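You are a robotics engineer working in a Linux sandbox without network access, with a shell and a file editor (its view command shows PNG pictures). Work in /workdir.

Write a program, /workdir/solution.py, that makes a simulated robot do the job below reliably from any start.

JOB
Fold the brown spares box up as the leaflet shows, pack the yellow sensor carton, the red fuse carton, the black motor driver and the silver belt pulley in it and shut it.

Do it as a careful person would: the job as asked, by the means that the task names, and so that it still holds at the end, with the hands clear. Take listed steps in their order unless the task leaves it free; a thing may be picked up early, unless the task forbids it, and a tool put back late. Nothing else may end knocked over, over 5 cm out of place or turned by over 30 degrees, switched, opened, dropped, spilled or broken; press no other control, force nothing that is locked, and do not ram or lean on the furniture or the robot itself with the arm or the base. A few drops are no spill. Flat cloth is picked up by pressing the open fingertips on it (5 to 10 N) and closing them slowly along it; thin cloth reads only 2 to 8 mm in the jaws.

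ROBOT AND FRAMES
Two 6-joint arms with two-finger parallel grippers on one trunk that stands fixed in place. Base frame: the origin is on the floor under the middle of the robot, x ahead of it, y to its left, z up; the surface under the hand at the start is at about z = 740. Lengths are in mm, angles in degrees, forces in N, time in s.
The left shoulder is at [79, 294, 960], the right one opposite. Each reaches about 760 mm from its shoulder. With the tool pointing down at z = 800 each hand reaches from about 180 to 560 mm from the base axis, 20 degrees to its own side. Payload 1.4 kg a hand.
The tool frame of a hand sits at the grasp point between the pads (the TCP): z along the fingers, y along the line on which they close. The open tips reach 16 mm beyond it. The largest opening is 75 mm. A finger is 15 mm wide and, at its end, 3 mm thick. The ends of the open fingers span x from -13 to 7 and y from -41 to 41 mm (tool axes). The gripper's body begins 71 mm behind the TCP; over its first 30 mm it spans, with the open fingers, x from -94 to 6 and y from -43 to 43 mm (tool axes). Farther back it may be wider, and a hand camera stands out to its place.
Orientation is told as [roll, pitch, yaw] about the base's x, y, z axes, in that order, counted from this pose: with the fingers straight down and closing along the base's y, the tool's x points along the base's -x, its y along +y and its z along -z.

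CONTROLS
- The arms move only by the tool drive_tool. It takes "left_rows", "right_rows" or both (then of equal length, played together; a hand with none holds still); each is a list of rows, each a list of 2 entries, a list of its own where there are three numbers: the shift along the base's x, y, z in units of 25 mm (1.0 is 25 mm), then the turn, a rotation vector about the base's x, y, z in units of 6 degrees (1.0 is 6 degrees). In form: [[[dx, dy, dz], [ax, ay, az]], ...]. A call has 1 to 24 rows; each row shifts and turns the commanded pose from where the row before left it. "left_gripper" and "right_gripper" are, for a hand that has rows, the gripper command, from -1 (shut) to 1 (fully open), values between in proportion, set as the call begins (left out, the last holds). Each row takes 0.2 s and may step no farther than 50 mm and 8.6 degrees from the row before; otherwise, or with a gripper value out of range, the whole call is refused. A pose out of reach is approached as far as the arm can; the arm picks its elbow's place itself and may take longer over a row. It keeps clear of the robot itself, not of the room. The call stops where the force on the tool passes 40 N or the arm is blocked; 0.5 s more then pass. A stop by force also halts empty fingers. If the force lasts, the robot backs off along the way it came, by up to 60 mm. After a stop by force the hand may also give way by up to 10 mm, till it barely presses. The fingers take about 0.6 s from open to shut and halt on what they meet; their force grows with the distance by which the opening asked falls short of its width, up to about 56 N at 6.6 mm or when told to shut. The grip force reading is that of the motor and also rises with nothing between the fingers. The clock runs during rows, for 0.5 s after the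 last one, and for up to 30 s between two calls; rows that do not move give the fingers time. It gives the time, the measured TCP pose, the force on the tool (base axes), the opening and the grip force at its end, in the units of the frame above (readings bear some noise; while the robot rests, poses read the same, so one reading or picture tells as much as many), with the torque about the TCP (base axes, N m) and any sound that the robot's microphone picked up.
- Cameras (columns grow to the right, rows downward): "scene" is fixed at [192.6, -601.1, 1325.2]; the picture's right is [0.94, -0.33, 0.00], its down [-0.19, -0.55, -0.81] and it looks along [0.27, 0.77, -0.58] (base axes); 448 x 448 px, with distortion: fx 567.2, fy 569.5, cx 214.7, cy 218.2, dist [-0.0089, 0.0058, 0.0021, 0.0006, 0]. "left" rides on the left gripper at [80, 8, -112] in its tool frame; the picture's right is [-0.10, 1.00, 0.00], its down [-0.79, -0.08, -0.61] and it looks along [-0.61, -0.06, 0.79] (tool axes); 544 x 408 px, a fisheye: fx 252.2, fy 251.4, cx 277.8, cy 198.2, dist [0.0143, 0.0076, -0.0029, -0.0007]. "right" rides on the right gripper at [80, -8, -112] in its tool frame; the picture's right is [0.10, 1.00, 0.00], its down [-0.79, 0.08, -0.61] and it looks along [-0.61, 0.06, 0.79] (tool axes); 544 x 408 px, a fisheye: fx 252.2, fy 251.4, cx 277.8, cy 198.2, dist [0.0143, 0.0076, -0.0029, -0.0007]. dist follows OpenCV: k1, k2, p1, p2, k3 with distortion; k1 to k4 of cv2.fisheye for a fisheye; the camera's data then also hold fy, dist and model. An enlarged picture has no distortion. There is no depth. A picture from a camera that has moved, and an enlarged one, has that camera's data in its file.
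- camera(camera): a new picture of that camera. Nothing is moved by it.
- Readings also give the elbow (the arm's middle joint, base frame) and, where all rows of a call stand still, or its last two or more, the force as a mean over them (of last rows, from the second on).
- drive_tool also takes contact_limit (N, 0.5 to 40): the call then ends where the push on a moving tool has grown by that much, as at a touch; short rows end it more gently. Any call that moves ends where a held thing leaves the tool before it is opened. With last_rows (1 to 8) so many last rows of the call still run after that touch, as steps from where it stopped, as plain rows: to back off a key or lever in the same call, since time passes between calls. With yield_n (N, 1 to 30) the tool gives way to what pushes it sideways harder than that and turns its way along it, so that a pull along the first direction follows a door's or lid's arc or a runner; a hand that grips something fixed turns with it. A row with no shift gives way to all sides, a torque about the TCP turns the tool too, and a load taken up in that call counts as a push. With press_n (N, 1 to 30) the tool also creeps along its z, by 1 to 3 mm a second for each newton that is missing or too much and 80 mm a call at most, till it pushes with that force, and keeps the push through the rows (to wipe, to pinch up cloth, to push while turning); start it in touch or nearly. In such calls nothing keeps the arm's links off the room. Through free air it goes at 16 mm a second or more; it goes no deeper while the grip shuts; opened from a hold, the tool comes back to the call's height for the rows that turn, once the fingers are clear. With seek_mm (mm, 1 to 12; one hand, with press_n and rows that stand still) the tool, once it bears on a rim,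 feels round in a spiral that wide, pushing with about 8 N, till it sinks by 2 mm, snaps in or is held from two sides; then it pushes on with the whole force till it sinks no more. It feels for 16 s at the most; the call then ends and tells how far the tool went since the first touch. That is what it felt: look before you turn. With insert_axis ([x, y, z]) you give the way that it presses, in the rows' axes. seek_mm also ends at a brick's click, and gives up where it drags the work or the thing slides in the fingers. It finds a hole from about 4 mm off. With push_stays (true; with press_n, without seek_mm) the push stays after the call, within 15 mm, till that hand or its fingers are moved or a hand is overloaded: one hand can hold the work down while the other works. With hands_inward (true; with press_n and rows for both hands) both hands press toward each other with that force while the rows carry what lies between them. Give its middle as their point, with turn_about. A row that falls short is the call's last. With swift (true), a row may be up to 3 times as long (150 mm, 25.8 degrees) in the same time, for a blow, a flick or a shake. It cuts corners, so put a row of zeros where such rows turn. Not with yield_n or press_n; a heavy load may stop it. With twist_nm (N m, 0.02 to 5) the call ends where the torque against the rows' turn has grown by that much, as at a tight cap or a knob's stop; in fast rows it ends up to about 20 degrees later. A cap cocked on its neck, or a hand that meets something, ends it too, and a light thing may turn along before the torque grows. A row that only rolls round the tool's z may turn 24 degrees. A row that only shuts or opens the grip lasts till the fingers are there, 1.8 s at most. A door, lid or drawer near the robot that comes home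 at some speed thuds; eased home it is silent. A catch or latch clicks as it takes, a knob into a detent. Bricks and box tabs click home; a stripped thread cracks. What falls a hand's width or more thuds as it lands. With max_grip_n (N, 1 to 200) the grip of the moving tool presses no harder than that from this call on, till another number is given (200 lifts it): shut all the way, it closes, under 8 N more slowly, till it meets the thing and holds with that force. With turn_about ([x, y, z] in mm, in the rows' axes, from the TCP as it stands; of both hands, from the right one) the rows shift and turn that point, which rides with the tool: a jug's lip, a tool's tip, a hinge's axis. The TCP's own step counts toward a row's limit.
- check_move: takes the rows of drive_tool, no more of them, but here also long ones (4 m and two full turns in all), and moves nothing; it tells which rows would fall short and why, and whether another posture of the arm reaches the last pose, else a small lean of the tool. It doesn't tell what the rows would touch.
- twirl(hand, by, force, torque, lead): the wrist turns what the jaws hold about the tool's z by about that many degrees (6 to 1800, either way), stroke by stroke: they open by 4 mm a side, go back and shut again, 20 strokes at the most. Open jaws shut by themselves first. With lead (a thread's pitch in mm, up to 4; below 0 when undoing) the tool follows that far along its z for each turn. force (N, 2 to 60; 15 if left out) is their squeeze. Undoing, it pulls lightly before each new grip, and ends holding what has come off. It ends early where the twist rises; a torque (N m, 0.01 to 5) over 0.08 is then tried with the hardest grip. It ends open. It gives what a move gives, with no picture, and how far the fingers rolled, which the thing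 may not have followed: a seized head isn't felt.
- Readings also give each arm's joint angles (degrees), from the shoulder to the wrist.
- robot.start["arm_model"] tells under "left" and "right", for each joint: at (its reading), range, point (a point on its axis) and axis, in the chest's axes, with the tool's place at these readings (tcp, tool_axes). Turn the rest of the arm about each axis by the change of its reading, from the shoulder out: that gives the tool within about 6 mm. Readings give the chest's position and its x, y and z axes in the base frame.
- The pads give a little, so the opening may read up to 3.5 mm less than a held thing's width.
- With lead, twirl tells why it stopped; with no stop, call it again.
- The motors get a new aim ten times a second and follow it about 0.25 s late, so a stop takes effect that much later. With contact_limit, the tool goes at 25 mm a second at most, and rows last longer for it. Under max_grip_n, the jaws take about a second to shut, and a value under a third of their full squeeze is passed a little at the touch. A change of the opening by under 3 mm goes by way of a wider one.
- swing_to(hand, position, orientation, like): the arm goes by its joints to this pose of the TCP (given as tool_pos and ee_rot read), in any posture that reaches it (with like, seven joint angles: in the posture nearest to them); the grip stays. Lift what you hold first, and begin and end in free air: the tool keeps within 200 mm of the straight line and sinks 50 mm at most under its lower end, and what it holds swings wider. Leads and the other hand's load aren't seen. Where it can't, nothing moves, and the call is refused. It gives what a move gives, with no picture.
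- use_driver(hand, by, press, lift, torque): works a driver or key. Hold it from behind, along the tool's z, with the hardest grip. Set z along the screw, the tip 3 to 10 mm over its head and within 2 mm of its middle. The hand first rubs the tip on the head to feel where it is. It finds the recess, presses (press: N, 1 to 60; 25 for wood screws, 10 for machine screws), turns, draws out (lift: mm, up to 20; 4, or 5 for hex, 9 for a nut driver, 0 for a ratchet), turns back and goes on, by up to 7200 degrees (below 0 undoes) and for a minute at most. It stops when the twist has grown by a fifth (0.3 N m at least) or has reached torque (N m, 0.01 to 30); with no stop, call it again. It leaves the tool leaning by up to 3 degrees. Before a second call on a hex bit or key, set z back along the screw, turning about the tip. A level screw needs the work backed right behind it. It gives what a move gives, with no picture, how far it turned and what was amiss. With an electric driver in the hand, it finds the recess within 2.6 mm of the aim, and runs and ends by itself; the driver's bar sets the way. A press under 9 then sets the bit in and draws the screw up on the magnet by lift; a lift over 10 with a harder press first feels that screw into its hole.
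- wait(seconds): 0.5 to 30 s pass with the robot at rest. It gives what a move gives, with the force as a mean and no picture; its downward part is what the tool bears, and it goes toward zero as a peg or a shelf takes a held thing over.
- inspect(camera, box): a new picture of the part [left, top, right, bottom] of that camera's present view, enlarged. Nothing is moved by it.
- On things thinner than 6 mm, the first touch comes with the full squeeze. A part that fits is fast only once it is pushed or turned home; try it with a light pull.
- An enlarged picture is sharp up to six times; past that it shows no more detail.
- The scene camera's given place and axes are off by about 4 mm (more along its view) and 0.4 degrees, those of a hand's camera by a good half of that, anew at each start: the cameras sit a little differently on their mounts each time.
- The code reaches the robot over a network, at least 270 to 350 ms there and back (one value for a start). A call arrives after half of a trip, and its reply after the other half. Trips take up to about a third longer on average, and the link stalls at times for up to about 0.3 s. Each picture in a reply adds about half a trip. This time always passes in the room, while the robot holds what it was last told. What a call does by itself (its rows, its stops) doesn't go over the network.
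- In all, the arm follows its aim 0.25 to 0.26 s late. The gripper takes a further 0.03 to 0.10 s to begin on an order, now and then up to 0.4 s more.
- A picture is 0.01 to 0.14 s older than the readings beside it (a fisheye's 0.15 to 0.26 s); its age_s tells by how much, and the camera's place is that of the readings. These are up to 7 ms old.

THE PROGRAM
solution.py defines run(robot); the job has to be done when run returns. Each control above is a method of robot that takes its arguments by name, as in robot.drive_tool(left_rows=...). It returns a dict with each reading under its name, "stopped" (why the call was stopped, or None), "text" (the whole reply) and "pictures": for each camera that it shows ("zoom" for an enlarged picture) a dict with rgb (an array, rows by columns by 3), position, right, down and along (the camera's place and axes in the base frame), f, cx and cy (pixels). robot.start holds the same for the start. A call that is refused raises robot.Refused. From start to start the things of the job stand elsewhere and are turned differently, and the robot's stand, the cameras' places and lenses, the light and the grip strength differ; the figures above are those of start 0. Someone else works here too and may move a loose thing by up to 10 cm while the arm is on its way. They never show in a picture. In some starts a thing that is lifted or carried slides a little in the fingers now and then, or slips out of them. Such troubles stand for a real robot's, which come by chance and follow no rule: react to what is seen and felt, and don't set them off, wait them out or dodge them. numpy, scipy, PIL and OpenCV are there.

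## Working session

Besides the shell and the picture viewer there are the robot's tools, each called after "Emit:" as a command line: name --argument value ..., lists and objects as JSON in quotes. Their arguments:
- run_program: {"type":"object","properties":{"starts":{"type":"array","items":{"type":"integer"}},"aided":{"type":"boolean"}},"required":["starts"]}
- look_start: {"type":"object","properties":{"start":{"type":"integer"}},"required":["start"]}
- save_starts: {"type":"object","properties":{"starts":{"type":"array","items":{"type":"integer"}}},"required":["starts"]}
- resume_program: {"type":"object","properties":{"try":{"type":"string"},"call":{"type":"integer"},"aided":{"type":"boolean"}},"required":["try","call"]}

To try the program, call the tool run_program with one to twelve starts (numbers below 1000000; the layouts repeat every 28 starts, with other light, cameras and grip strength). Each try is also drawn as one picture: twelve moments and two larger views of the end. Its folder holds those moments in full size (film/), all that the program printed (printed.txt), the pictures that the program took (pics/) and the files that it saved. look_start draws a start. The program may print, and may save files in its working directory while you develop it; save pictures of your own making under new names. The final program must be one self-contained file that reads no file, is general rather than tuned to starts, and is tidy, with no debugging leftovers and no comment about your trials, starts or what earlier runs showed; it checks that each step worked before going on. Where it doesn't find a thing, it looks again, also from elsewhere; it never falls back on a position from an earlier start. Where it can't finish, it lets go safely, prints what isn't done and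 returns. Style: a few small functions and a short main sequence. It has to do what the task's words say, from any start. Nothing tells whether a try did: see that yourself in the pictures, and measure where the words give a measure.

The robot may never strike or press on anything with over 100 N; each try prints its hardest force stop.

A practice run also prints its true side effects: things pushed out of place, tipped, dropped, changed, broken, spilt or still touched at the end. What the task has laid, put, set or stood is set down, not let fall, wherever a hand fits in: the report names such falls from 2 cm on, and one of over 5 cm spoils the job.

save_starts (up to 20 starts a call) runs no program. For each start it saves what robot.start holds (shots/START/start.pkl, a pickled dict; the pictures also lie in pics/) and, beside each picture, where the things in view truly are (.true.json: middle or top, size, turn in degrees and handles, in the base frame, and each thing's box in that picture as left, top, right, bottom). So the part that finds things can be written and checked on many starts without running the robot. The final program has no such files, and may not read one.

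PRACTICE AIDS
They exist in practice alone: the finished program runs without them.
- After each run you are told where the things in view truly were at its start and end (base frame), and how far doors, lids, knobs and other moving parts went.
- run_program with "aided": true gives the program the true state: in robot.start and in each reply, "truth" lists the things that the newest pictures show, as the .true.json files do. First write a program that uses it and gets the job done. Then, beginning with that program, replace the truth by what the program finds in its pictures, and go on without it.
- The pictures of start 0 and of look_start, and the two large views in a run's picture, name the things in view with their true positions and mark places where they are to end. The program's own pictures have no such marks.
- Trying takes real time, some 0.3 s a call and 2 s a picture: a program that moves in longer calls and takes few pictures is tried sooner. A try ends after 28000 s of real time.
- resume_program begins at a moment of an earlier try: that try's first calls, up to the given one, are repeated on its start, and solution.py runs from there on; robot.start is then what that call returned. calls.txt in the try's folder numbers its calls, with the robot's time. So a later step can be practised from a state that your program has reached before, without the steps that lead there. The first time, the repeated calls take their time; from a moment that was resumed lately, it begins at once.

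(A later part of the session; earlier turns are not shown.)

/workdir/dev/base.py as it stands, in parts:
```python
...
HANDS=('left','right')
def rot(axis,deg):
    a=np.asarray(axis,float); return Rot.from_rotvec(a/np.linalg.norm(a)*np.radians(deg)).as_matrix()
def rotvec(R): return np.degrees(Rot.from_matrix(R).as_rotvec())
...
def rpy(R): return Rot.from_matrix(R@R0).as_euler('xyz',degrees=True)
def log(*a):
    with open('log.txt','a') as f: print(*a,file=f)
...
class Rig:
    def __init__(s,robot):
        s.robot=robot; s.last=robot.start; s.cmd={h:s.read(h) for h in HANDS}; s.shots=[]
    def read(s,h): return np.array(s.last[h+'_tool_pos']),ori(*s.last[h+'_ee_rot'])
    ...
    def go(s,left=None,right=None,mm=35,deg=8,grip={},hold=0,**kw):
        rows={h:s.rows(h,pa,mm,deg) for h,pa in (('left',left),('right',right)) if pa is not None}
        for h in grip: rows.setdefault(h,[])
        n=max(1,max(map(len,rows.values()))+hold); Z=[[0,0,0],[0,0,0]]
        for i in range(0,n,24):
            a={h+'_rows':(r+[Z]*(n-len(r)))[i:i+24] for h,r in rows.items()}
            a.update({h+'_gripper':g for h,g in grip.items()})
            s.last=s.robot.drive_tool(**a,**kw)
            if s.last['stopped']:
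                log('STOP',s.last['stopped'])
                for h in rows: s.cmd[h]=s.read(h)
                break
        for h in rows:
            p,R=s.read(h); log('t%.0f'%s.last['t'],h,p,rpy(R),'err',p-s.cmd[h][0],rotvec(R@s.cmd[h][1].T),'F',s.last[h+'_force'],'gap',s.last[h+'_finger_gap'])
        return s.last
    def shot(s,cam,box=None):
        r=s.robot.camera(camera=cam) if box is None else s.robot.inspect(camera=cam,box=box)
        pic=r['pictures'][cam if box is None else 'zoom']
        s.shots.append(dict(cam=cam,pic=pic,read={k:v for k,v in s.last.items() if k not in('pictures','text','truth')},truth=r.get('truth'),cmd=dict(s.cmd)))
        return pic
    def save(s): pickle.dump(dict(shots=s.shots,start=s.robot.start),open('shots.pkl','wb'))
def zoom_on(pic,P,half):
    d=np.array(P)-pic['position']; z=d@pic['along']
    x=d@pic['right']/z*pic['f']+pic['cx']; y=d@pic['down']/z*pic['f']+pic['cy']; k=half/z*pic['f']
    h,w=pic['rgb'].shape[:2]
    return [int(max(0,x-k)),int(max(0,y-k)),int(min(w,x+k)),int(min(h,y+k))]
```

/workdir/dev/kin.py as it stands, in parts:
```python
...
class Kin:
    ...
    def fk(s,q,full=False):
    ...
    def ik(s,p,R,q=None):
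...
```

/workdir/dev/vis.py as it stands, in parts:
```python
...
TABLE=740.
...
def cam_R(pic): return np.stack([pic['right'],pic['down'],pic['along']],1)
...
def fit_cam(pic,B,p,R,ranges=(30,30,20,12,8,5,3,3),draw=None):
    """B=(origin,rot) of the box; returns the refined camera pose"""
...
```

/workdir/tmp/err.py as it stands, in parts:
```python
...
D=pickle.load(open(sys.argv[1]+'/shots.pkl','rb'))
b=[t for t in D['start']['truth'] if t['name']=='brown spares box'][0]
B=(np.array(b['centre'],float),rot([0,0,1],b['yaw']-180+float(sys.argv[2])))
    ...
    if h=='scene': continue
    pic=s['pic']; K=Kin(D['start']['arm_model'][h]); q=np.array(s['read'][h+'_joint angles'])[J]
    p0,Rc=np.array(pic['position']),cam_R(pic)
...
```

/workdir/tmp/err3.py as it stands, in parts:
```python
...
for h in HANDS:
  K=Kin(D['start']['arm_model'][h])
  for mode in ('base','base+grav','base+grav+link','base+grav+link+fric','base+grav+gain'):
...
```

```bash
cd /workdir; cat > dev/rig.py <<'EOF'
from base import *
from kin import *
from vis import *
def sk(v): return np.array([[0,-v[2],v[1]],[v[2],0,-v[0]],[-v[1],v[0],0]])
def rv(w): return Rot.from_rotvec(np.radians(w)).as_matrix()
RAD=np.pi/180
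PRI=np.array([1,1.5,1.5,3,2,3]+[6,6,6,1.2,1.2,.3]+[.1,.1,.2,.2]+[2,2,2]+[2,2,2,.3,.3,.3])
MEAN=np.zeros(25); MEAN[14:16]=.7,1.05
def feat(K,q):
    p,R,Jm,pt=K.fk(q,True); ax=Jm[3:].T
    mass=[pt[2],pt[3],p-R@[44,0,100]]
    tau=[sum(np.cross(m-pt[i],[0,0,-11.8])@ax[i]/1000 for m in mass[min(i-1,2):]) for i in range(1,5)]
    O,I=np.zeros((3,3)),np.eye(3)
    link=np.array([np.r_[d,0,0,0] for d in ((pt[2]-pt[1])/260,(pt[3]-pt[2])/260,ax[1])]).T
    return np.hstack([Jm,np.block([[I,sk(pt[0]-p)*RAD],[O,I]]),Jm[:,1:5]*tau,link,np.block([[R,sk(R@[80,0,-112])@R*RAD],[O,R]])])
def tool(point,toward):
    """orientation with z along point and the camera side toward"""
    z=np.array(point,float); z/=np.linalg.norm(z); x=np.array(toward,float); x-=z*(x@z); x/=np.linalg.norm(x)
    return np.stack([x,np.cross(z,x),z],1)
class Cell(Rig):
    def __init__(s,robot,state=None):
        Rig.__init__(s,robot)
        if state:
            s.__dict__.update(pickle.load(open(state,'rb'))); return
        s.K={h:Kin(robot.start['arm_model'][h]) for h in HANDS}
        b=[t for t in robot.start['truth'] if t['name']=='brown spares box'][0]
        s.x=np.r_[MEAN,MEAN,b['centre'][:2],b['yaw']-180.]; s.P=np.diag(np.r_[PRI,PRI,1,1,.3]**2)
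        s.loc={h:np.zeros(6) for h in HANDS}; s.calls=0
    def keep(s,name):
        pickle.dump({k:getattr(s,k) for k in ('K','x','P','cmd','loc')},open(name,'wb'))
    def sl(s,h): return slice(0,25) if h=='left' else slice(25,50)
    @property
    def B(s): return np.array([s.x[50],s.x[51],TABLE]),rot([0,0,1],s.x[52])
    def q(s,h): return np.array(s.last[h+'_joint angles'])[J]
    def corr(s,h,q): return feat(s.K[h],q)[:,:19]@s.x[s.sl(h)][:19]+s.loc[h]
    def true(s,h):
        p,R=s.read(h); e=s.corr(h,s.q(h)); return p+e[:3],rv(e[3:])@R
    def inbox(s,h,tip=(0,0,16)):
        p,R=s.true(h); o,Q=s.B; return Q.T@(p+R@tip-o)
    def aim(s,h,pt,R,tip=(0,0,16)):
        """reading-space pose that puts the tool point tip at pt (box frame) with orientation R (box frame)"""
        o,Q=s.B; R=Q@R; p=o+Q@np.array(pt,float)-R@tip; a,A=p,R; q=None
        for _ in range(2):
            q,err,margin=s.K[h].ik(a,A,q); e=s.corr(h,q); a,A=p-e[:3],rv(-e[3:])@R
        if err>1 or margin<2: log('REACH',h,pt,q,err)
        return a,A
    def to(s,h,pts,R,tip=(0,0,16),**kw):
        pts=np.atleast_2d(pts); Rs=R if isinstance(R,list) else [R]*len(pts)
        r=s.go(**{h:[s.aim(h,p,Q,tip) for p,Q in zip(pts,Rs)]},**kw); log('      at',s.inbox(h,tip),'want',pts[-1]); return r
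    def settle(s,h,pt,R,tip=(0,0,16),tol=1.0,n=3):
        a,A=s.aim(h,pt,R,tip)
        for _ in range(n):
            p,Q=s.read(h); d=a+A@tip-p-Q@tip
            if np.abs(d).max()<tol: break
            s.go(**{h:[(s.cmd[h][0]+d,None)]},hold=1)
        log('      settled',s.inbox(h,tip),'want',pt)
    def look(s,h,moved=0.,local=True):
        s.P[50:,50:]+=np.diag([moved,moved,moved/5])**2
        pic=s.shot(h); F=feat(s.K[h],s.q(h)); tp,tR=s.read(h); c,C=np.array(pic['position']),cam_R(pic)
        e=F@s.x[s.sl(h)]; D=rv(e[3:])
        f=fit_cam(pic,s.B,tp+e[:3]+D@(c-tp),D@C,draw='pics/fit%03d.jpg'%len(s.shots))
        if f is None or f[2]<50: log('NOFIT',f); return
        D=f[1]@C.T; m=np.r_[f[0]+D@(tp-c)-tp,rotvec(D)]
        H=np.zeros((6,53)); H[:,s.sl(h)]=F; H[0,50]=H[1,51]=H[5,52]=-1; H[:3,52]=-np.cross([0,0,1],tp-s.B[0])*RAD
        N=np.diag([1,1,.8,.2,.2,.2])**2; S=H@s.P@H.T+N; G=s.P@H.T@np.linalg.inv(S)
        dx=G@(m-e); s.x=s.x+dx; s.P=s.P-G@H@s.P
        s.loc[h]=(m-e-H@dx)*(0.7 if local else 0)
        log('look',h,'n',f[2],'innov',m-e,'loc',s.loc[h],'box',s.x[50:],'mount',s.x[s.sl(h)][19:22])
    def angles(s,r=None):
        t=(r or s.last).get('truth') or []
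        log('   TRUTH',' '.join('%s=%.0f'%(x['name'][17:].replace(' ','_'),x['now']) for x in t if 'now' in x),[(x['centre'],x['yaw'],x['tilt']) for x in t if x['name']=='brown spares box'])
    def scene(s,pt=(0,0,0),half=170):
        o,Q=s.B; s.shot('scene',zoom_on(s.robot.start['pictures'].get('scene') or s.sc,o+Q@pt,half)); s.angles(s.shots[-1])
DOWN=[0,0,-1]
EOF
cat > solution.py <<'EOF'
import sys; sys.path.insert(0,'/workdir/dev')
from rig import *
def run(robot):
    g=Cell(robot)
    g.to('right',[0,-330,170],tool(DOWN,[0,1,0])@rot([0,0,1],-90))
    for p,R in (([0,40,150],tool([.2,0,-1],[-1,0,0])),([30,0,100],tool([0,-.3,-1],[0,1,0])),([150,20,60],tool([0,0,-1],[-1,1,0]))):
        g.to('left',p,R,hold=2); g.look('left')
    g.shot('left',[200,130,360,230])
    g.shot('left',[100,150,260,330])
    g.to('left',[60,200,150],tool(DOWN,[-1,0,0]))
    for p,R in (([0,-140,150],tool([.2,0,-1],[-1,0,0])),([30,-60,100],tool([0,.3,-1],[0,-1,0])),([0,-120,40],tool([0,.3,-1],[-1,-1,0]))):
        g.to('right',p,R,hold=2); g.look('right')
    Rr=tool([0,.4,-1],[0,-1,0])
    g.to('right',[0,-60,12],Rr,grip={'right':-0.2})
    for z in (8,5,2,-1,-4,-7,-10,-13): g.to('right',[0,-60,z],Rr,hold=2)
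    R=tool([-.27,0,-1],[0,1,0]); tip=(0,37.5*np.sign(-R[2,1]),16); log(R,tip)
    g.to('left',[[150,60,90],[145,50,30]],R,tip,hold=2); g.look('left')
    for z in (10,6,3,0,-3): g.to('left',[145,50,z],R,tip,hold=2)
    g.shot('left'); g.keep('s1.pkl')
    for u in (140,135,130,125): g.to('left',[u,50,-3],R,tip,hold=2)
    g.shot('left');g.angles(g.shots[-1])
    for u,z in ((125,1),(125,5),(124,9),(122,13),(118,18),(110,22),(100,25)):
        g.to('left',[u,50,z],R,tip,hold=2); g.angles()
    g.shot('left');g.angles(g.shots[-1]); g.scene()
    g.to('left',[150,50,30],R,tip,hold=2); g.angles()
    g.save()
EOF
```

```text
(no output)
```

Emit:
run_program --starts '[9]' --aided true

```text
start 9: the program ran to its end; ended at 69 s after 48 calls; force stops 0; side effects: spares box is still touched; picture: runs/006_start9/film.png
truly, at the start (base frame, mm): brown spares box middle [354.0, 124.0, 741.0], turned 170.0 degrees; yellow sensor carton middle [570.0, 225.0, 750.0], turned 67.0 degrees; brown spares box inside top [354.0, 123.0, 743.0], turned 170.0 degrees; red fuse carton middle [559.0, 81.0, 750.0], turned -37.0 degrees; black motor driver middle [539.0, -68.0, 749.0], turned -92.0 degrees; silver belt pulley middle [473.0, -204.0, 750.0], turned 125.0 degrees; yellow lead middle [410.0, -462.0, 743.0]; yellow plug middle [253.0, -461.0, 746.0], turned -90.0 degrees; yellow lead middle [410.0, -422.0, 743.0]; yellow plug middle [253.0, -421.0, 746.0], turned -90.0 degrees; yellow lead middle [410.0, -382.0, 743.0]; brown spares box right side middle [246.0, 143.0, 741.0], turned to -0.0 degrees (shut 90.0, open 0.0); yellow plug middle [253.0, -381.0, 746.0], turned -90.0 degrees; brown spares box right front ear middle [263.0, 244.0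, 741.0], turned to -0.0 degrees (shut 90.0, open 0.0); brown spares box front wall middle [371.0, 225.0, 741.0], turned to -0.0 degrees (shut 90.0, open 0.0); yellow lead middle [410.0, -342.0, 743.0]
truly, at the end (base frame, mm): brown spares box middle [355.0, 126.0, 741.0], turned 170.0 degrees; yellow sensor carton middle [570.0, 225.0, 750.0], turned 67.0 degrees; brown spares box inside top [355.0, 124.0, 743.0], turned 170.0 degrees; red fuse carton middle [559.0, 81.0, 750.0], turned -37.0 degrees; black motor driver middle [539.0, -68.0, 749.0], turned -92.0 degrees; silver belt pulley middle [473.0, -204.0, 750.0], turned 125.0 degrees; brown spares box back wall middle [338.0, 25.0, 741.0], turned to 0.0 degrees (shut 90.0, open 0.0); brown spares box left back ear middle [446.0, 8.0, 742.0], turned to 0.0 degrees (shut 90.0, open 0.0); brown spares box right back ear middle [230.0, 44.0, 741.0], turned to 0.0 degrees (shut 90.0, open 0.0); brown spares box left front ear middle [480.0, 209.0, 742.0], turned to -0.0 degrees (shut 90.0, open 0.0); brown spares box lid middle [322.0, -70.0, 742.0], turned to -0.0 degrees (shut 90.0, open 0.0); brown spares box left side middle [463.0, 108.0, 742.0], turned to 0.0 degrees (shut 90.0, open 0.0); brown spares box right side middle [247.0, 144.0, 741.0], turned to 0.0 degrees (shut 90.0, open 0.0); brown spares box left lid wing middle [419.0, -90.0, 742.0], turned to -0.0 degrees (shut 90.0, open 0.0); brown spares box front wall middle [372.0, 227.0, 742.0], turned to -0.0 degrees (shut 90.0, open 0.0); brown spares box right lid wing middle [224.0, -57.0, 742.0], turned to 0.0 degrees (shut 90.0, open 0.0)
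truly, parts that move: brown spares box right side turns from 90 (shut) to 0 (open) degrees: -0 at the start, -0 to -0 on the way, 0 at the end; brown spares box right front ear turns from 90 (shut) to 0 (open) degrees: -0 at the start, -0 to -0 on the way, -0 at the end; brown spares box front wall turns from 90 (shut) to 0 (open) degrees: -0 at the start, -0 to -0 on the way, -0 at the end; brown spares box lid flap turns from 90 (shut) to 0 (open) degrees: 0 at the start, 0 to 0 on the way, 0 at the end; brown spares box lid turns from 90 (shut) to 0 (open) degrees: 0 at the start, 0 to 0 on the way, -0 at the end; brown spares box right lid wing turns from 90 (shut) to 0 (open) degrees: 0 at the start, 0 to 0 on the way, 0 at the end; brown spares box left lid wing turns from 90 (shut) to 0 (open) degrees: 0 at the start, 0 to 0 on the way, -0 at the end; brown spares box wall top turns from 90 (shut) to 0 (open) degrees: -0 at the start, -0 to -0 on the way, -0 at the end
```

```bash
cd /workdir; d=$(ls -d runs/* | tail -1); cat $d/log.txt | sed 's/  */ /g'; ls $d/pics | grep -v json | tr '\n' ' '
```

```text
t2 right [ 296.3 -203.7 928.7] [ 0.2 0.3 -8.2] err [-0.4 -2.7 2.7] [0.2 0.3 1.8] F [1.6, 0.9, 1.7] gap 75.0
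 at [ 0. -332.7 172.7] want [ 0 -330 170]
t5 left [358.3 159.7 910.4] [ -0.8 -11.7 -9.6] err [-0.5 -3.9 4.7] [-0.8 -0. 0.2] F [-0.2, -1.7, 1.5] gap 75.1
 at [ 0.2 35.9 154.7] want [ 0 40 150]
look left n 269 innov [-5.5 -0.4 1.7 -0.8 -1.6 0.4] loc [-0.1 0. -0. -0. -0. 0. ] box [354.1 124. -10. ] mount [0.6 0. 0.1]
t9 left [389.2 127.3 854.6] [ -0.9 -15.9 -99. ] err [0.5 4.2 2.7] [ 0.5 -0.8 1.1] F [-4.2, 2.0, -0.4] gap 75.1
 at [ 29.9 4.3 102.6] want [ 30 0 100]
look left n 205 innov [ 5.2 5.5 -1. 0.2 0.1 0.6] loc [ 0.3 0.3 -0. 0. 0. 0.2] box [354.1 124. -10. ] mount [ 3.9 -0.2 -0.6]
t12 left [508.4 108. 824.4] [ -0.1 -1. -56.8] err [ 6.2 -7.5 13.5] [-1.5 -2.1 -0.7] F [-2.7, 1.6, 1.0] gap 75.1
 at [157.6 13.2 73.8] want [150 20 60]
look left n 152 innov [-3.2 -2.1 -3.3 0.1 0.1 -0.3] loc [-0.3 -0.3 -0.1 -0. -0. -0.1] box [354.1 123.9 -10. ] mount [ 4.4 -0.4 -1. ]
t16 left [449.5 311.8 894.9] [ -0.4 1.9 -11.5] err [ 2.4 1.4 -9. ] [-0.2 0.1 -0.8] F [3.6, -0.1, -0.3] gap 75.1
 at [ 62.3 201.8 141.1] want [ 60 200 150]
t18 right [322.6 -15.6 909.3] [ 0.4 -10.8 -9.5] err [-4.8 -2.3 3.6] [0.5 0.6 0.6] F [-3.3, -3.7, -1.4] gap 75.0
 at [ -4.5 -143. 153.6] want [ 0 -140 150]
look right n 259 innov [-5.5 8.9 0.4 1.2 -2. 4. ] loc [-0.1 -0. -0. 0. -0. 0. ] box [354.2 123.9 -10. ] mount [ 0.5 -0.1 0.2]
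t22 right [378.9 41.7 857.7] [ 1.5 -15.3 74.4] err [ 3. -2.6 4.5] [ 0.3 -1.1 -1.3] F [-4.2, -5.2, -2.0] gap 75.0
 at [ 33.7 -62. 104.7] want [ 30 -60 100]
look right n 197 innov [ 2. -2.1 -1.7 0.2 -0.6 -0.2] loc [ 0. -0.1 -0.2 0. -0.1 -0.1] box [354.3 123.9 -9.9] mount [ 1.6 0.2 -0.2]
t25 right [330.9 -8.6 786.6] [11.4 -6.5 29.9] err [-2.5 -2.5 -9.1] [-1.5 0.6 1.1] F [3.0, 3.2, -1.2] gap 75.0
 at [ -2.1 -123.1 30.4] want [ 0 -120 40]
look right n 201 innov [-1.5 -0. 0.8 0.1 -0.3 0.4] loc [-0.3 0. 0.1 0. -0.1 0.2] box [354.3 123.9 -9.9] mount [ 1.8 0.4 -0.2]
t28 right [341.7 42.1 769.1] [ 3.5 -18.3 72.5] err [-3.1 -7.3 4.6] [-0.9 0.6 -2.2] F [-3.2, -4.0, 0.7] gap 30.7
 at [ -1.6 -68. 16.4] want [ 0 -60 12]
t29 right [344.6 44.1 766.3] [ 2.8 -18.8 74. ] err [-0.2 -5.3 5.8] [-0.6 -0.2 -1. ] F [-2.2, -2.6, 0.4] gap 30.7
 at [ 0.9 -65.4 13.8] want [ 0 -60 8]
t31 right [345.2 45.2 764.2] [ 2.6 -19.1 74.1] err [ 0.4 -4.2 6.8] [-0.3 -0.5 -0.9] F [-1.3, -2.4, 1.6] gap 30.7
 at [ 1.3 -64.1 11.7] want [ 0 -60 5]
t32 right [345.6 45.8 761.9] [ 2.6 -19.2 74.1] err [ 0.8 -3.6 7.5] [-0.2 -0.5 -0.9] F [-1.2, -2.4, 1.0] gap 30.7
 at [ 1.6 -63.4 9.5] want [ 0 -60 2]
t34 right [345.9 46.1 759.4] [ 2.6 -19.1 74.1] err [ 1.1 -3.3 8. ] [-0.3 -0.5 -0.9] F [-3.0, -2.9, 1.8] gap 30.7
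 at [ 1.9 -63.1 7. ] want [ 0 -60 -1]
t35 right [345.9 46.2 759.3] [ 2.6 -19.1 74.2] err [ 1.1 -3.1 10.9] [-0.3 -0.5 -0.8] F [-2.7, -3.4, 3.7] gap 30.7
 at [ 1.8 -63. 6.9] want [ 0 -60 -4]
t36 right [345.8 46.3 759.1] [ 2.6 -19.1 74.2] err [ 1. -3. 13.7] [-0.3 -0.5 -0.8] F [-2.7, -3.5, 6.6] gap 30.7
 at [ 1.7 -62.9 6.7] want [ 0 -60 -7]
t38 right [345.8 46.4 758.9] [ 2.6 -19.1 74.2] err [ 1.1 -2.9 16.6] [-0.3 -0.5 -0.8] F [-2.9, -3.7, 6.8] gap 30.7
 at [ 1.7 -62.8 6.5] want [ 0 -60 -10]
t40 right [345.9 46.7 758.5] [ 2.6 -19.1 74.2] err [ 1.2 -2.6 19.2] [-0.3 -0.5 -0.8] F [-3.0, -4.4, 8.1] gap 30.7
 at [ 1.8 -62.5 6.1] want [ 0 -60 -13]
[[ 0. 1. -0.3]
 [ 1. 0. 0. ]
 [ 0. -0.3 -1. ]] (0, np.float64(37.5), 16)
REACH left [150 60 90] [ 22.4 70.4 25.3 101. 86.6 -78.9] 0.0277170152075074
t42 left [469.9 206.6 873.8] [-11.2 3.3 -73.3] err [-2.8 52.8 79.4] [ 3.6 -5.7 27.2] F [-5.0, 1.7, -0.5] gap 75.1
 at [130.2 117.9 113.1] want [145 50 30]
look left n 221 innov [ 1.5 -1.7 -1.4 0.1 0.1 0.5] loc [ 0.4 -0.5 -0.6 0.1 0.1 0.2] box [354.3 123.9 -9.8] mount [ 4.1 0.5 -2.1]
t44 left [470.8 207.3 861.9] [-11.2 3. -74.4] err [-1.9 53.4 85.4] [ 3.4 -5.7 26.6] F [-0.6, 0.5, 0.0] gap 75.1
 at [131.9 117.5 99.4] want [145 50 10]
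t46 left [470.7 207.1 857.2] [-11.3 3. -74.4] err [-2. 53.3 84.8] [ 3.4 -5.6 26.6] F [-2.4, 1.1, 1.4] gap 75.1
 at [131.8 117.3 94.6] want [145 50 6]
t47 left [471.5 206.9 854.3] [-11.3 3. -74.4] err [-1.1 53.1 84.9] [ 3.4 -5.6 26.6] F [-0.8, 0.7, 1.1] gap 75.1
 at [132.6 117.3 91.7] want [145 50 3]
t48 left [471.7 206.5 851.6] [-11.2 3. -74.4] err [-0.9 52.7 85.2] [ 3.4 -5.7 26.6] F [-0.4, -0.3, 1.0] gap 75.1
 at [133. 117. 89.1] want [145 50 0]
t50 left [471.9 206.3 849. ] [-11.2 2.9 -74.5] err [-0.7 52.6 85.6] [ 3.3 -5.7 26.5] F [-0.3, 0.7, 1.8] gap 75.1
 at [133.2 116.7 86.5] want [145 50 -3]
t52 left [464.1 208.4 839. ] [-12.4 3.7 -74.6] err [-3.5 53.8 75.6] [ 4. -4.5 26.4] F [2.7, -1.1, 0.9] gap 75.1
 at [124.8 117.7 75.7] want [140 50 -3]
t53 left [456.5 210.4 829.8] [-13.6 4.5 -74.7] err [-6.2 55. 66.4] [ 4.8 -3.2 26.3] F [7.0, -1.1, -0.4] gap 75.1
 at [116.6 118.6 65.7] want [135 50 -3]
t55 left [451.1 212. 828.4] [-13.8 4.5 -74.7] err [-6.7 55.8 65. ] [ 4.8 -3. 26.3] F [6.1, -1.7, -0.7] gap 75.1
 at [110.9 119.3 64.2] want [130 50 -3]
t56 left [446.3 213.2 828.8] [-13.7 4.5 -74.7] err [-6.6 56.1 65.4] [ 4.8 -3.1 26.3] F [6.1, -1.6, -1.3] gap 75.1
 at [106. 119.7 64.6] want [125 50 -3]
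 TRUTH back_wall=0 left_front_ear=-0 left_back_ear=0 front_wall=-0 wall_top=-0 right_back_ear=0 inner_wall=-0 lid=-0 left_side=0 right_side=0 [([355.0, 126.0, 741.0], 170.0, 0)]
t58 left [446.7 213.3 829.6] [-13.7 4.5 -74.7] err [-6.2 56.2 62.2] [ 4.8 -3.1 26.3] F [4.3, -0.2, -2.3] gap 75.1
 at [106.4 119.8 65.4] want [125 50 1]
 TRUTH back_wall=0 left_front_ear=-0 left_back_ear=0 front_wall=-0 right_back_ear=0 wall_top=-0 inner_wall=-0 lid=-0 left_side=0 right_side=0 [([355.0, 126.0, 741.0], 170.0, 0)]
t60 left [446. 213.4 831.7] [-13.7 4.5 -74.7] err [-6.9 56.2 60.3] [ 4.8 -3.1 26.3] F [0.1, -0.5, -1.7] gap 75.1
 at [105.7 119.8 67.5] want [125 50 5]
 TRUTH back_wall=0 left_front_ear=-0 left_back_ear=0 front_wall=-0 right_back_ear=0 wall_top=-0 lid=-0 left_side=0 inner_wall=-0 right_side=0 [([355.0, 126.0, 741.0], 170.0, 0)]
t61 left [445.6 213.4 836.1] [-13.5 4.4 -74.7] err [-6.4 56. 60.6] [ 4.7 -3.3 26.3] F [0.9, 0.2, -1.5] gap 75.1
 at [105.3 119.7 72. ] want [124 50 9]
 TRUTH back_wall=0 left_front_ear=-0 left_back_ear=0 right_back_ear=0 front_wall=-0 wall_top=-0 lid=-0 left_side=0 inner_wall=-0 right_side=0 [([355.0, 126.0, 741.0], 170.0, 0)]
t63 left [445.8 213.4 841.3] [-13.2 4.2 -74.7] err [-4.3 55.6 61.8] [ 4.5 -3.6 26.3] F [2.8, 0.2, -2.5] gap 75.1
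 at [105.6 119.6 77.4] want [122 50 13]
 TRUTH back_wall=0 left_front_ear=-0 left_back_ear=0 right_back_ear=0 front_wall=-0 wall_top=-0 lid=-0 left_side=0 right_side=0 inner_wall=-0 [([355.0, 126.0, 741.0], 170.0, 0)]
t64 left [444.8 213.1 849.7] [-12.5 3.8 -74.7] err [-1.4 54.6 65.2] [ 4.1 -4.4 26.3] F [5.6, -1.2, 0.6] gap 75.1
 at [104.9 119. 86.3] want [118 50 18]
 TRUTH back_wall=0 left_back_ear=0 left_front_ear=-0 right_back_ear=0 lid=-0 left_side=0 front_wall=-0 wall_top=-0 right_side=0 inner_wall=-0 [([355.0, 126.0, 741.0], 170.0, 0)]
t66 left [437.1 215.1 852. ] [-13.2 4.2 -74.8] err [-1.2 55.2 63.5] [ 4.5 -3.7 26.2] F [5.6, -1.8, -1.2] gap 75.1
 at [ 96.7 119.6 88.1] want [110 50 22]
 TRUTH back_wall=0 left_back_ear=0 left_front_ear=-0 right_back_ear=0 front_wall=-0 lid=-0 left_side=0 wall_top=-0 right_side=0 inner_wall=-0 [([355.0, 126.0, 741.0], 170.0, 0)]
t67 left [436.9 215.1 851.9] [-13.2 4.2 -74.8] err [ 8.4 53.5 60.3] [ 4.5 -3.7 26.2] F [6.7, -1.3, -0.6] gap 75.1
 at [ 96.5 119.6 87.9] want [100 50 25]
 TRUTH back_wall=0 left_back_ear=0 left_front_ear=-0 right_back_ear=0 front_wall=-0 lid=-0 left_side=0 wall_top=-0 right_side=0 inner_wall=-0 [([355.0, 126.0, 741.0], 170.0, 0)]
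 TRUTH back_wall=0 left_back_ear=0 left_front_ear=-0 right_back_ear=0 front_wall=-0 lid=-0 left_side=0 wall_top=-0 right_side=0 inner_wall=-0 [([355.0, 126.0, 741.0], 170.0, 0)]
 TRUTH back_wall=0 left_back_ear=0 left_front_ear=-0 right_back_ear=0 front_wall=-0 lid=-0 left_side=0 wall_top=-0 right_side=0 inner_wall=-0 [([355.0, 126.0, 741.0], 170.0, 0)]
REACH left [150 50 30] [ 23.5 70. 39.1 87.4 86.3 -78.2] 0.012913253783682698
t69 left [477.7 204.5 869.5] [-10.6 2.6 -74.5] err [-0.1 51.2 72.9] [ 3. -6.3 26.5] F [-6.8, 1.8, -1.3] gap 75.1
 at [139.4 115.6 107.3] want [150 50 30]
 TRUTH back_wall=0 left_back_ear=0 right_back_ear=0 left_front_ear=-0 lid=-0 left_side=0 right_side=0 left_lid_wing=-0 front_wall=-0 right_lid_wing=0 [([355.0, 126.0, 741.0], 170.0, 0)]
000_left.png 000_right.png 000_scene.png 003_left.png 006_left.png 008_left.png 009_zoom.png 010_zoom.png 014_right.png 017_right.png 019_right.png 033_left.png 040_left.png 046_left.png 056_left.png 057_zoom.png fit001.jpg fit002.jpg fit003.jpg fit006.jpg fit007.jpg fit008.jpg fit009.jpg 
```

```bash
cd /workdir; python3 - <<'EOF'
s=open('dev/base.py').read()
s=s.replace("""        for h in rows:
            p,R=s.read(h); log('t%.0f'%s.last['t'],h,p,rpy(R),'err',p-s.cmd[h][0],rotvec(R@s.cmd[h][1].T),'F',s.last[h+'_force'],'gap',s.last[h+'_finger_gap'])
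""","""            short=[k+': '+str(v) for k,v in s.last.items() if 'short' in k or 'fell' in k]
            if short or 'short' in s.last['text']: log(short,s.last['text'][-500:]); s.save(); raise RuntimeError('short')
        for h in rows: s.rec.append((h,s.cmd[h],s.read(h),s.last[h+'_joint angles'],s.last[h+'_force'],s.last[h+'_wrist_torque']))
""").replace("s.shots=[]","s.shots=[]; s.rec=[]").replace("dict(shots=s.shots,","dict(rec=s.rec,shots=s.shots,")
open('dev/base.py','w').write(s)
s=open('dev/rig.py').read()
s=s.replace("if err>1 or margin<2: log('REACH',h,pt,q,err)","if err>1 or margin<1: log('REACH',h,pt,q,err); s.save(); raise RuntimeError('reach')")
s=s.replace("log('      at',s.inbox(h,tip),'want',pts[-1])","log(h[0],'want',pts[-1],'at',s.inbox(h,tip),'F',s.B[1].T@s.last[h+'_force'])")
s=s.replace("""' '.join('%s=%.0f'%(x['name'][17:].replace(' ','_'),x['now']) for x in t if 'now' in x),[(x['centre'],x['yaw'],x['tilt'])""","""' '.join(sorted('%s=%.0f'%(''.join(w[0] for w in x['name'][17:].split()).upper(),x['now']) for x in t if 'now' in x and 'spares' in x['name'])).replace('-0','0'),[(*x['centre'],x['yaw'],x['tilt'])""")
s=s.replace("'loc',s.loc[h],'box',s.x[50:],'mount',s.x[s.sl(h)][19:22])","'box',s.x[50:])")
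open('dev/rig.py','w').write(s)
EOF
python3 - <<'EOF'
import sys; sys.path.insert(0,'/workdir/dev')
from rig import *
st=pickle.load(open('/workdir/shots/9/start.pkl','rb'))
K=Kin(st['arm_model']['left'])
print('max tilt back toward shoulder (deg) for tip at radius r, height z above table; camera toward shoulder / sideways')
for z in (0,50,100,150,200):
    row=[]
    for r in (150,200,250,300,350,400,450,500,550,600,650):
        o=[]
        for cam in ([-1,0,0],[0,1,0]):
            best=None
            for t in range(-70,70,2):
                R=tool([-np.sin(np.radians(t)),0,-np.cos(np.radians(t))],cam)
                q,e,m=K.ik(np.array([60+r,300,740+z])-R[:,2]*16,R)
                if e<1 and m>1: best=t
            o.append(str(best))
        row.append('%d:%s'%(r,'/'.join(o)))
    print(z,' '.join(row))
EOF
cat > solution.py <<'EOF'
import sys; sys.path.insert(0,'/workdir/dev')
from rig import *
def run(robot):
    g=Cell(robot)
    g.to('right',[0,-330,170],tool(DOWN,[-1,0,0]))
    for p,R in (([0,40,150],tool([.2,0,-1],[-1,0,0])),([30,0,100],tool([0,-.3,-1],[0,1,0])),([-50,20,60],tool([0.2,0,-1],[-1,1,0]))):
        g.to('left',p,R,hold=2); g.look('left')
    g.shot('left',[200,130,360,230])
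    g.to('left',[-60,200,150],tool(DOWN,[-1,0,0]))
    for p,R in (([0,-140,150],tool([.2,0,-1],[-1,0,0])),([30,-60,100],tool([0,.3,-1],[0,-1,0])),([0,-120,40],tool([0,.3,-1],[-1,-1,0]))):
        g.to('right',p,R,hold=2); g.look('right')
    Rr=tool([0,.5,-1],[0,-1,0])
    g.to('right',[30,-60,20],Rr,grip={'right':-0.2})
    for z in (8,0,-8,-16,-24): g.to('right',[30,-60,z],Rr,hold=2)
    R=tool([.27,0,-1],[0,1,0]); tip=(0,37.5*np.sign(-R[2,1]),16)
    g.to('left',[[-150,60,90],[-148,40,30]],R,tip,hold=2); g.look('left')
    for z in (10,6,3,0,-3,-6,-9): g.to('left',[-148,40,z],R,tip,hold=2)
    g.shot('left'); g.keep('s1.pkl')
    for u in (140,133,126,119): g.to('left',[-u,40,-7],R,tip,hold=2)
    g.shot('left');g.angles(g.shots[-1])
    for u,z in ((119,-2),(119,3),(119,8),(119,13),(117,18),(112,24),(102,28)):
        g.to('left',[-u,40,z],R,tip,hold=2); g.angles()
    g.shot('left');g.angles(g.shots[-1]); g.scene()
    g.to('left',[-150,40,30],R,tip,hold=2); g.angles()
    g.save()
EOF
cat > lg <<'EOF'
#!/bin/bash
d=$(ls -d /workdir/runs/* | tail -1); echo $d; sed 's/  */ /g; s/\[ /[/g; s/ \]/]/g' $d/log.txt | tail -n ${1:-1000}; ls $d/pics | grep -v -e json -e fit | sed 's/.png//' | tr '\n' ' '
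EOF
chmod +x lg
```

```text
max tilt back toward shoulder (deg) for tip at radius r, height z above table; camera toward shoulder / sideways
0 150:68/68 200:58/60 250:48/50 300:38/42 350:28/34 400:20/26 450:8/16 500:-2/6 550:-14/-4 600:-24/-14 650:-36/-26
50 150:66/66 200:54/54 250:44/46 300:34/38 350:26/30 400:16/22 450:6/14 500:-4/4 550:-14/-6 600:-26/-16 650:-36/-28
100 150:58/56 200:48/46 250:38/38 300:28/32 350:20/24 400:12/18 450:4/10 500:-6/2 550:-16/-8 600:-28/-18 650:-38/-30
150 150:46/40 200:36/34 250:28/28 300:22/24 350:14/18 400:6/12 450:-2/4 500:-10/-2 550:-20/-10 600:-30/-22 650:-42/-32
200 150:26/20 200:22/20 250:18/18 300:12/14 350:6/10 400:0/4 450:-8/0 500:-16/-8 550:-24/-16 600:-34/-26 650:-46/-36
```

Emit:
run_program --starts '[9]' --aided true

```text
start 9: the program crashed; ended at 38 s after 22 calls; force stops 0; side effects: spares box is still touched; picture: runs/007_start9/film.png
truly, at the start (base frame, mm): brown spares box middle [354.0, 124.0, 741.0], turned 170.0 degrees; yellow sensor carton middle [570.0, 225.0, 750.0], turned 67.0 degrees; brown spares box inside top [354.0, 123.0, 743.0], turned 170.0 degrees; red fuse carton middle [559.0, 81.0, 750.0], turned -37.0 degrees; black motor driver middle [539.0, -68.0, 749.0], turned -92.0 degrees; silver belt pulley middle [473.0, -204.0, 750.0], turned 125.0 degrees; yellow lead middle [410.0, -462.0, 743.0]; yellow plug middle [253.0, -461.0, 746.0], turned -90.0 degrees; yellow lead middle [410.0, -422.0, 743.0]; yellow plug middle [253.0, -421.0, 746.0], turned -90.0 degrees; yellow lead middle [410.0, -382.0, 743.0]; brown spares box right side middle [246.0, 143.0, 741.0], turned to -0.0 degrees (shut 90.0, open 0.0); yellow plug middle [253.0, -381.0, 746.0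], turned -90.0 degrees; brown spares box right front ear middle [263.0, 244.0, 741.0], turned to -0.0 degrees (shut 90.0, open 0.0); brown spares box front wall middle [371.0, 225.0, 741.0], turned to -0.0 degrees (shut 90.0, open 0.0); yellow lead middle [410.0, -342.0, 743.0]
truly, at the end (base frame, mm): brown spares box middle [355.0, 126.0, 741.0], turned 171.0 degrees; yellow sensor carton middle [570.0, 225.0, 750.0], turned 67.0 degrees; brown spares box inside top [355.0, 125.0, 743.0], turned 171.0 degrees; red fuse carton middle [559.0, 81.0, 750.0], turned -37.0 degrees; black motor driver middle [539.0, -68.0, 749.0], turned -92.0 degrees; silver belt pulley middle [473.0, -204.0, 750.0], turned 125.0 degrees; brown spares box back wall middle [338.0, 26.0, 742.0], turned to 0.1 degrees (shut 90.0, open 0.0); brown spares box left back ear middle [446.0, 8.0, 741.0], turned to 0.1 degrees (shut 90.0, open 0.0); brown spares box right side middle [247.0, 144.0, 742.0], turned to 0.0 degrees (shut 90.0, open 0.0); brown spares box right front ear middle [264.0, 246.0, 742.0], turned to -0.0 degrees (shut 90.0, open 0.0); brown spares box left side middle [463.0, 108.0, 741.0], turned to 0.0 degrees (shut 90.0, open 0.0); brown spares box lid middle [322.0, -70.0, 742.0], turned to -0.1 degrees (shut 90.0, open 0.0); brown spares box left lid wing middle [419.0, -90.0, 742.0], turned to 0.0 degrees (shut 90.0, open 0.0); brown spares box right back ear middle [230.0, 44.0, 741.0], turned to 0.0 degrees (shut 90.0, open 0.0); brown spares box front wall middle [372.0, 227.0, 742.0], turned to -0.0 degrees (shut 90.0, open 0.0); brown spares box wall top middle [377.0, 256.0, 742.0], turned to -0.0 degrees (shut 90.0, open 0.0)
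truly, parts that move: brown spares box right side turns from 90 (shut) to 0 (open) degrees: -0 at the start, -0 to -0 on the way, 0 at the end; brown spares box right front ear turns from 90 (shut) to 0 (open) degrees: -0 at the start, -0 to -0 on the way, -0 at the end; brown spares box front wall turns from 90 (shut) to 0 (open) degrees: -0 at the start, -0 to -0 on the way, -0 at the end; brown spares box lid flap turns from 90 (shut) to 0 (open) degrees: 0 at the start, 0 to 0 on the way, 0 at the end; brown spares box lid turns from 90 (shut) to 0 (open) degrees: 0 at the start, -0.1 to 0 on the way, -0.1 at the end; brown spares box right lid wing turns from 90 (shut) to 0 (open) degrees: 0 at the start, 0 to 0 on the way, 0 at the end; brown spares box left lid wing turns from 90 (shut) to 0 (open) degrees: 0 at the start, 0 to 0 on the way, 0 at the end; brown spares box wall top turns from 90 (shut) to 0 (open) degrees: -0 at the start, -0 to -0 on the way, -0 at the end
Traceback (most recent call last):
  File "solution.py", line 16, in run
    g.to('left',[[-150,60,90],[-148,40,30]],R,tip,hold=2); g.look('left')
    ~~~~^^^^^^^^^^^^^^^^^^^^^^^^^^^^^^^^^^^^^^^^^^^^^^^^^
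  File "/workdir/dev/rig.py", line 49, in to
    r=s.go(**{h:[s.aim(h,p,Q,tip) for p,Q in zip(pts,Rs)]},**kw); log(h[0],'want',pts[-1],'at',s.inbox(h,tip),'F',s.B[1].T@s.last[h+'_force']); return r
  File "/workdir/dev/base.py", line 37, in go
    if short or 'short' in s.last['text']: log(short,s.last['text'][-500:]); s.save(); raise RuntimeError('short')
                                                                                       ^^^^^^^^^^^^^^^^^^^^^^^^^^^
RuntimeError: short
```

```bash
cd /workdir; ./lg
```

```text
/workdir/runs/007_start9
r want [0 -330 170] at [0. -332.7 172.7] F [1.4 1.2 1.7]
l want [0 40 150] at [-0.6 36.9 155.7] F [-1.4 -1.3 1.3]
look left n 269 innov [-5.4 -0.2 1.5 -0.8 -1.6 0.4] box [354.1 124. -10.]
l want [30 0 100] at [30.2 3.9 102.] F [-4.3 1.2 -0.3]
look left n 206 innov [5.2 5.3 -0.8 0.2 0.1 0.6] box [354.1 124. -10.]
l want [-50 20 60] at [-51.3 20.7 56.6] F [2.1 0.1 -1.2]
look left n 235 innov [-0.8 -0. 1.5 0. -0.5 0.] box [354. 124. -10.]
l want [-60 200 150] at [-57.4 206.7 148.7] F [-4.6 -0.5 0.1]
r want [0 -140 150] at [-3.1 -142.8 153.] F [-1.8 -3.5 -1.2]
look right n 258 innov [-5.2 8.1 0.2 1.3 -2. 3.9] box [354.2 124. -10.]
r want [30 -60 100] at [33.6 -61. 105.6] F [-2.9 -5.7 -1.4]
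look right n 196 innov [2.4 -1.2 -1.6 0.2 -0.5 -0.1] box [354.2 124. -9.9]
r want [0 -120 40] at [-2.5 -122.3 31.] F [3.1 4.6 -1.3]
look right n 200 innov [-2.4 0.5 0.9 0. -0.3 0.4] box [354.2 123.9 -9.9]
r want [30 -60 20] at [28.9 -67.1 23.8] F [-2.4 -4.4 0.7]
r want [30 -60 8] at [32.9 -60.7 16.3] F [-0.3 -1.7 2.]
r want [30 -60 0] at [33.9 -58.6 10.1] F [-0.4 0.2 2.1]
r want [30 -60 -8] at [34.1 -58.2 6.9] F [0.4 -1.6 4.2]
r want [30 -60 -16] at [34.1 -57.7 6.8] F [-0.7 -4.6 8.5]
r want [30 -60 -24] at [34.1 -56.7 6.1] F [-1.9 -5.9 13.7]
[] y; short by 32.0 mm and 0.0 degrees)
right_tool_pos: [378.8, 46.0, 756.6]
right_ee_rot: [3.1, -25.3, 74.1]
right_force: [-3.1, -5.4, 12.5]
right_wrist_torque: [-0.03, 0.17, 0.03]
right_finger_gap: 30.6
right_finger_force: 0.2
right_joint angles: [44.5, 47.3, 0.0, 91.2, 20.6, 75.0, -27.6]
right_elbow: [212.9, -153.8, 1134.2]
left joints allow a turn about the tool's z of: [0.0, -190.0]
chest position: [0.0, -0.2, 959.9]
chest axes: [[1.0, 0.0, 0.0002], [0.0, 1.0, 0.0001], [-0.0002, -0.0001, 1.0]]
000_left 000_right 000_scene 003_left 006_left 008_left 009_zoom 013_right 016_right 018_right 
```

```bash
cd /workdir; cat > tmp/fr.py <<'EOF'
import sys; sys.path.insert(0,'/workdir/dev')
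from rig import *
D=pickle.load(open(sys.argv[1]+'/shots.pkl','rb'))
prev={h:np.array(D['start'][h+'_joint angles'])[J] for h in HANDS}
for h,cmd,rd,q,F,T in D['rec']:
    K=Kin(D['start']['arm_model'][h]); q=np.array(q)[J]
    qc=K.ik(*cmd,q)[0]; qr=K.ik(*rd,q)[0]
    Jm=K.fk(q,True)[2]; tau=Jm[:3].T@F/RAD/1000+Jm[3:].T@T
    print(h[0],'dq',(qc-prev[h]).round().astype(int),'lag',(qc-qr).round(1),'tau',np.round(tau*10).astype(int)); prev[h]=qc
EOF
python3 tmp/fr.py runs/007_start9 | sed 's/  */ /g'; cat runs/007_start9/calls.txt | tail -2
python3 - <<'EOF'
import sys; sys.path.insert(0,'/workdir/dev')
from rig import *
for n,px in ((9,[(20,288),(220,297),(350,303)]),(10,[(130,335),(370,277),(417,390)]),(8,[(108,45),(145,210)])):
  p=pickle.load(open(f'/workdir/shots/{n}/start.pkl','rb'))['pictures']['scene']
  for z in (800,850,900):
    o=[]
    for x,y in px:
        d=cam_R(p)@[(x-p['cx'])/p['f'],(y-p['cy'])/p['f'],1]; o.append((p['position']+d*(z-p['position'][2])/d[2])[:2].round())
    print(n,z,o)
EOF
```

```text
r dq [ 47 -18 28 -10 0 56] lag [ 0.4 0.1 0.5 -0.7 0.3 2.2] tau [ 1 -4 -8 -3 0 0]
l dq [ -1 8 8 -27 3 -11] lag [-0.3 0.6 0.6 -0.9 0.4 -0.4] tau [ 5 -3 0 3 -3 1]
l dq [ 3 14 -6 0 -19 -86] lag [ 0.2 0.9 -0.9 0.8 -0.8 -1. ] tau [ 0 5 15 10 0 2]
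l dq [ 10 -11 27 -21 21 52] lag [ 0.4 -1.1 0.6 -0.7 0.8 0.7] tau [-2 1 -5 -4 1 -1]
l dq [-41 -2 -19 33 -4 5] lag [ 0.5 1.2 -1.4 2.5 -0.8 1.3] tau [-2 2 13 10 1 0]
r dq [ 28 21 -24 -4 9 27] lag [ 0.1 0.9 -0.7 -0.2 0.6 0.4] tau [-1 7 15 10 1 -2]
r dq [ 1 18 -18 -6 -19 -83] lag [ 0.3 1.1 -0.8 0.8 -0.5 -0.6] tau [-4 12 22 15 2 1]
r dq [ -5 -7 28 -19 -1 41] lag [-0.3 -1.8 0.9 -0.9 -0.4 0.7] tau [ 0 -4 -17 -13 0 0]
r dq [ 3 7 -6 -10 -5 -41] lag [ 0.2 1. -0.5 -1.3 -1. -2.2] tau [-2 7 17 12 1 1]
r dq [ 0 1 0 -2 0 0] lag [ 0.1 1.2 -0.1 -0.5 -0.6 -0.5] tau [-4 -5 1 4 1 1]
r dq [ 0 1 0 -1 0 0] lag [ 0.1 1.3 0.1 -0.5 -0.6 -0.5] tau [ 2 -9 -5 0 -1 1]
r dq [ 0 1 0 -1 0 0] lag [ 0.1 1.9 0.4 -1.3 -0.6 -0.5] tau [ -6 -16 -6 2 1 0]
r dq [ 0 1 0 -1 0 0] lag [ 0.1 2.9 0.4 -2.2 -0.5 -0.5] tau [ -9 -28 -4 7 1 1]
r dq [ 0 1 0 -1 0 0] lag [ 0.1 3.9 0.5 -3.2 -0.3 -0.5] tau [ -7 -48 -11 9 -1 1]
21 34.5 s drive_tool
22 38.2 s drive_tool
9 800 [array([181., 338.]), array([ 172., -137.]), array([ 166., -443.])]
9 850 [array([180., 315.]), array([ 172., -136.]), array([ 166., -427.])]
9 900 [array([180., 291.]), array([ 172., -136.]), array([ 166., -411.])]
10 800 [array([193., 132.]), array([ 163., -437.]), array([ -96., -446.])]
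10 850 [array([192., 121.]), array([ 164., -417.]), array([ -82., -426.])]
10 900 [array([192., 111.]), array([ 165., -398.]), array([ -67., -406.])]
8 800 [array([224., 708.]), array([175.,  68.])]
8 850 [array([220., 636.]), array([174.,  34.])]
8 900 [array([215., 565.]), array([172.,   1.])]
```

```bash
cd /workdir; python3 - <<'EOF'
s=open('dev/base.py').read()
s=s.replace("log(short,s.last['text'][-500:])","log([l for l in s.last['text'].split('\\n') if 'short' in l],list(k for k in s.last if '_' not in k))")
open('dev/base.py','w').write(s)
EOF
cat > solution.py <<'EOF'
import sys; sys.path.insert(0,'/workdir/dev')
from rig import *
def run(robot):
    g=Cell(robot)
    g.to('right',[0,-330,170],tool(DOWN,[-1,0,0]))
    for p,R in (([0,40,150],tool([.2,0,-1],[-1,0,0])),([30,0,100],tool([0,-.3,-1],[0,1,0])),([100,20,60],tool([0,0,-1],[-1,1,0]))):
        g.to('left',p,R,hold=2); g.look('left')
    g.shot('left',[200,130,360,230])
    g.to('left',[100,150,120],tool(DOWN,[-1,1,0]))
    for p,R in (([0,-140,150],tool([.2,0,-1],[-1,0,0])),([30,-90,100],tool([0,.3,-1],[0,-1,0]))):
        g.to('right',p,R,hold=2); g.look('right')
    Rr=tool([0.3,.6,-1],[0,-1,0])
    g.to('right',[[10,-60,20],[10,-60,-22]],Rr,grip={'right':-0.2},mm=15)
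    R=tool([-.2,0,-1],[0,1,0]); tip=(0,37.5*np.sign(-R[2,1]),16)
    g.to('left',[[150,80,60],[150,40,30]],R,tip,hold=2); g.look('left')
    for z in (10,5,0,-5,-10): g.to('left',[150,40,z],R,tip,hold=2)
    g.shot('left'); g.keep('s1.pkl')
    for u in (140,133,126,119): g.to('left',[u,40,-7],R,tip,hold=2)
    g.shot('left');g.angles(g.shots[-1])
    for u,z in ((119,-2),(119,3),(119,8),(119,13),(117,18),(112,24),(102,28)):
        g.to('left',[u,40,z],R,tip,hold=2); g.angles()
    g.shot('left');g.angles(g.shots[-1]); g.scene()
    g.to('left',[150,40,30],R,tip,hold=2); g.angles()
    g.save()
EOF
```

```text
(no output)
```

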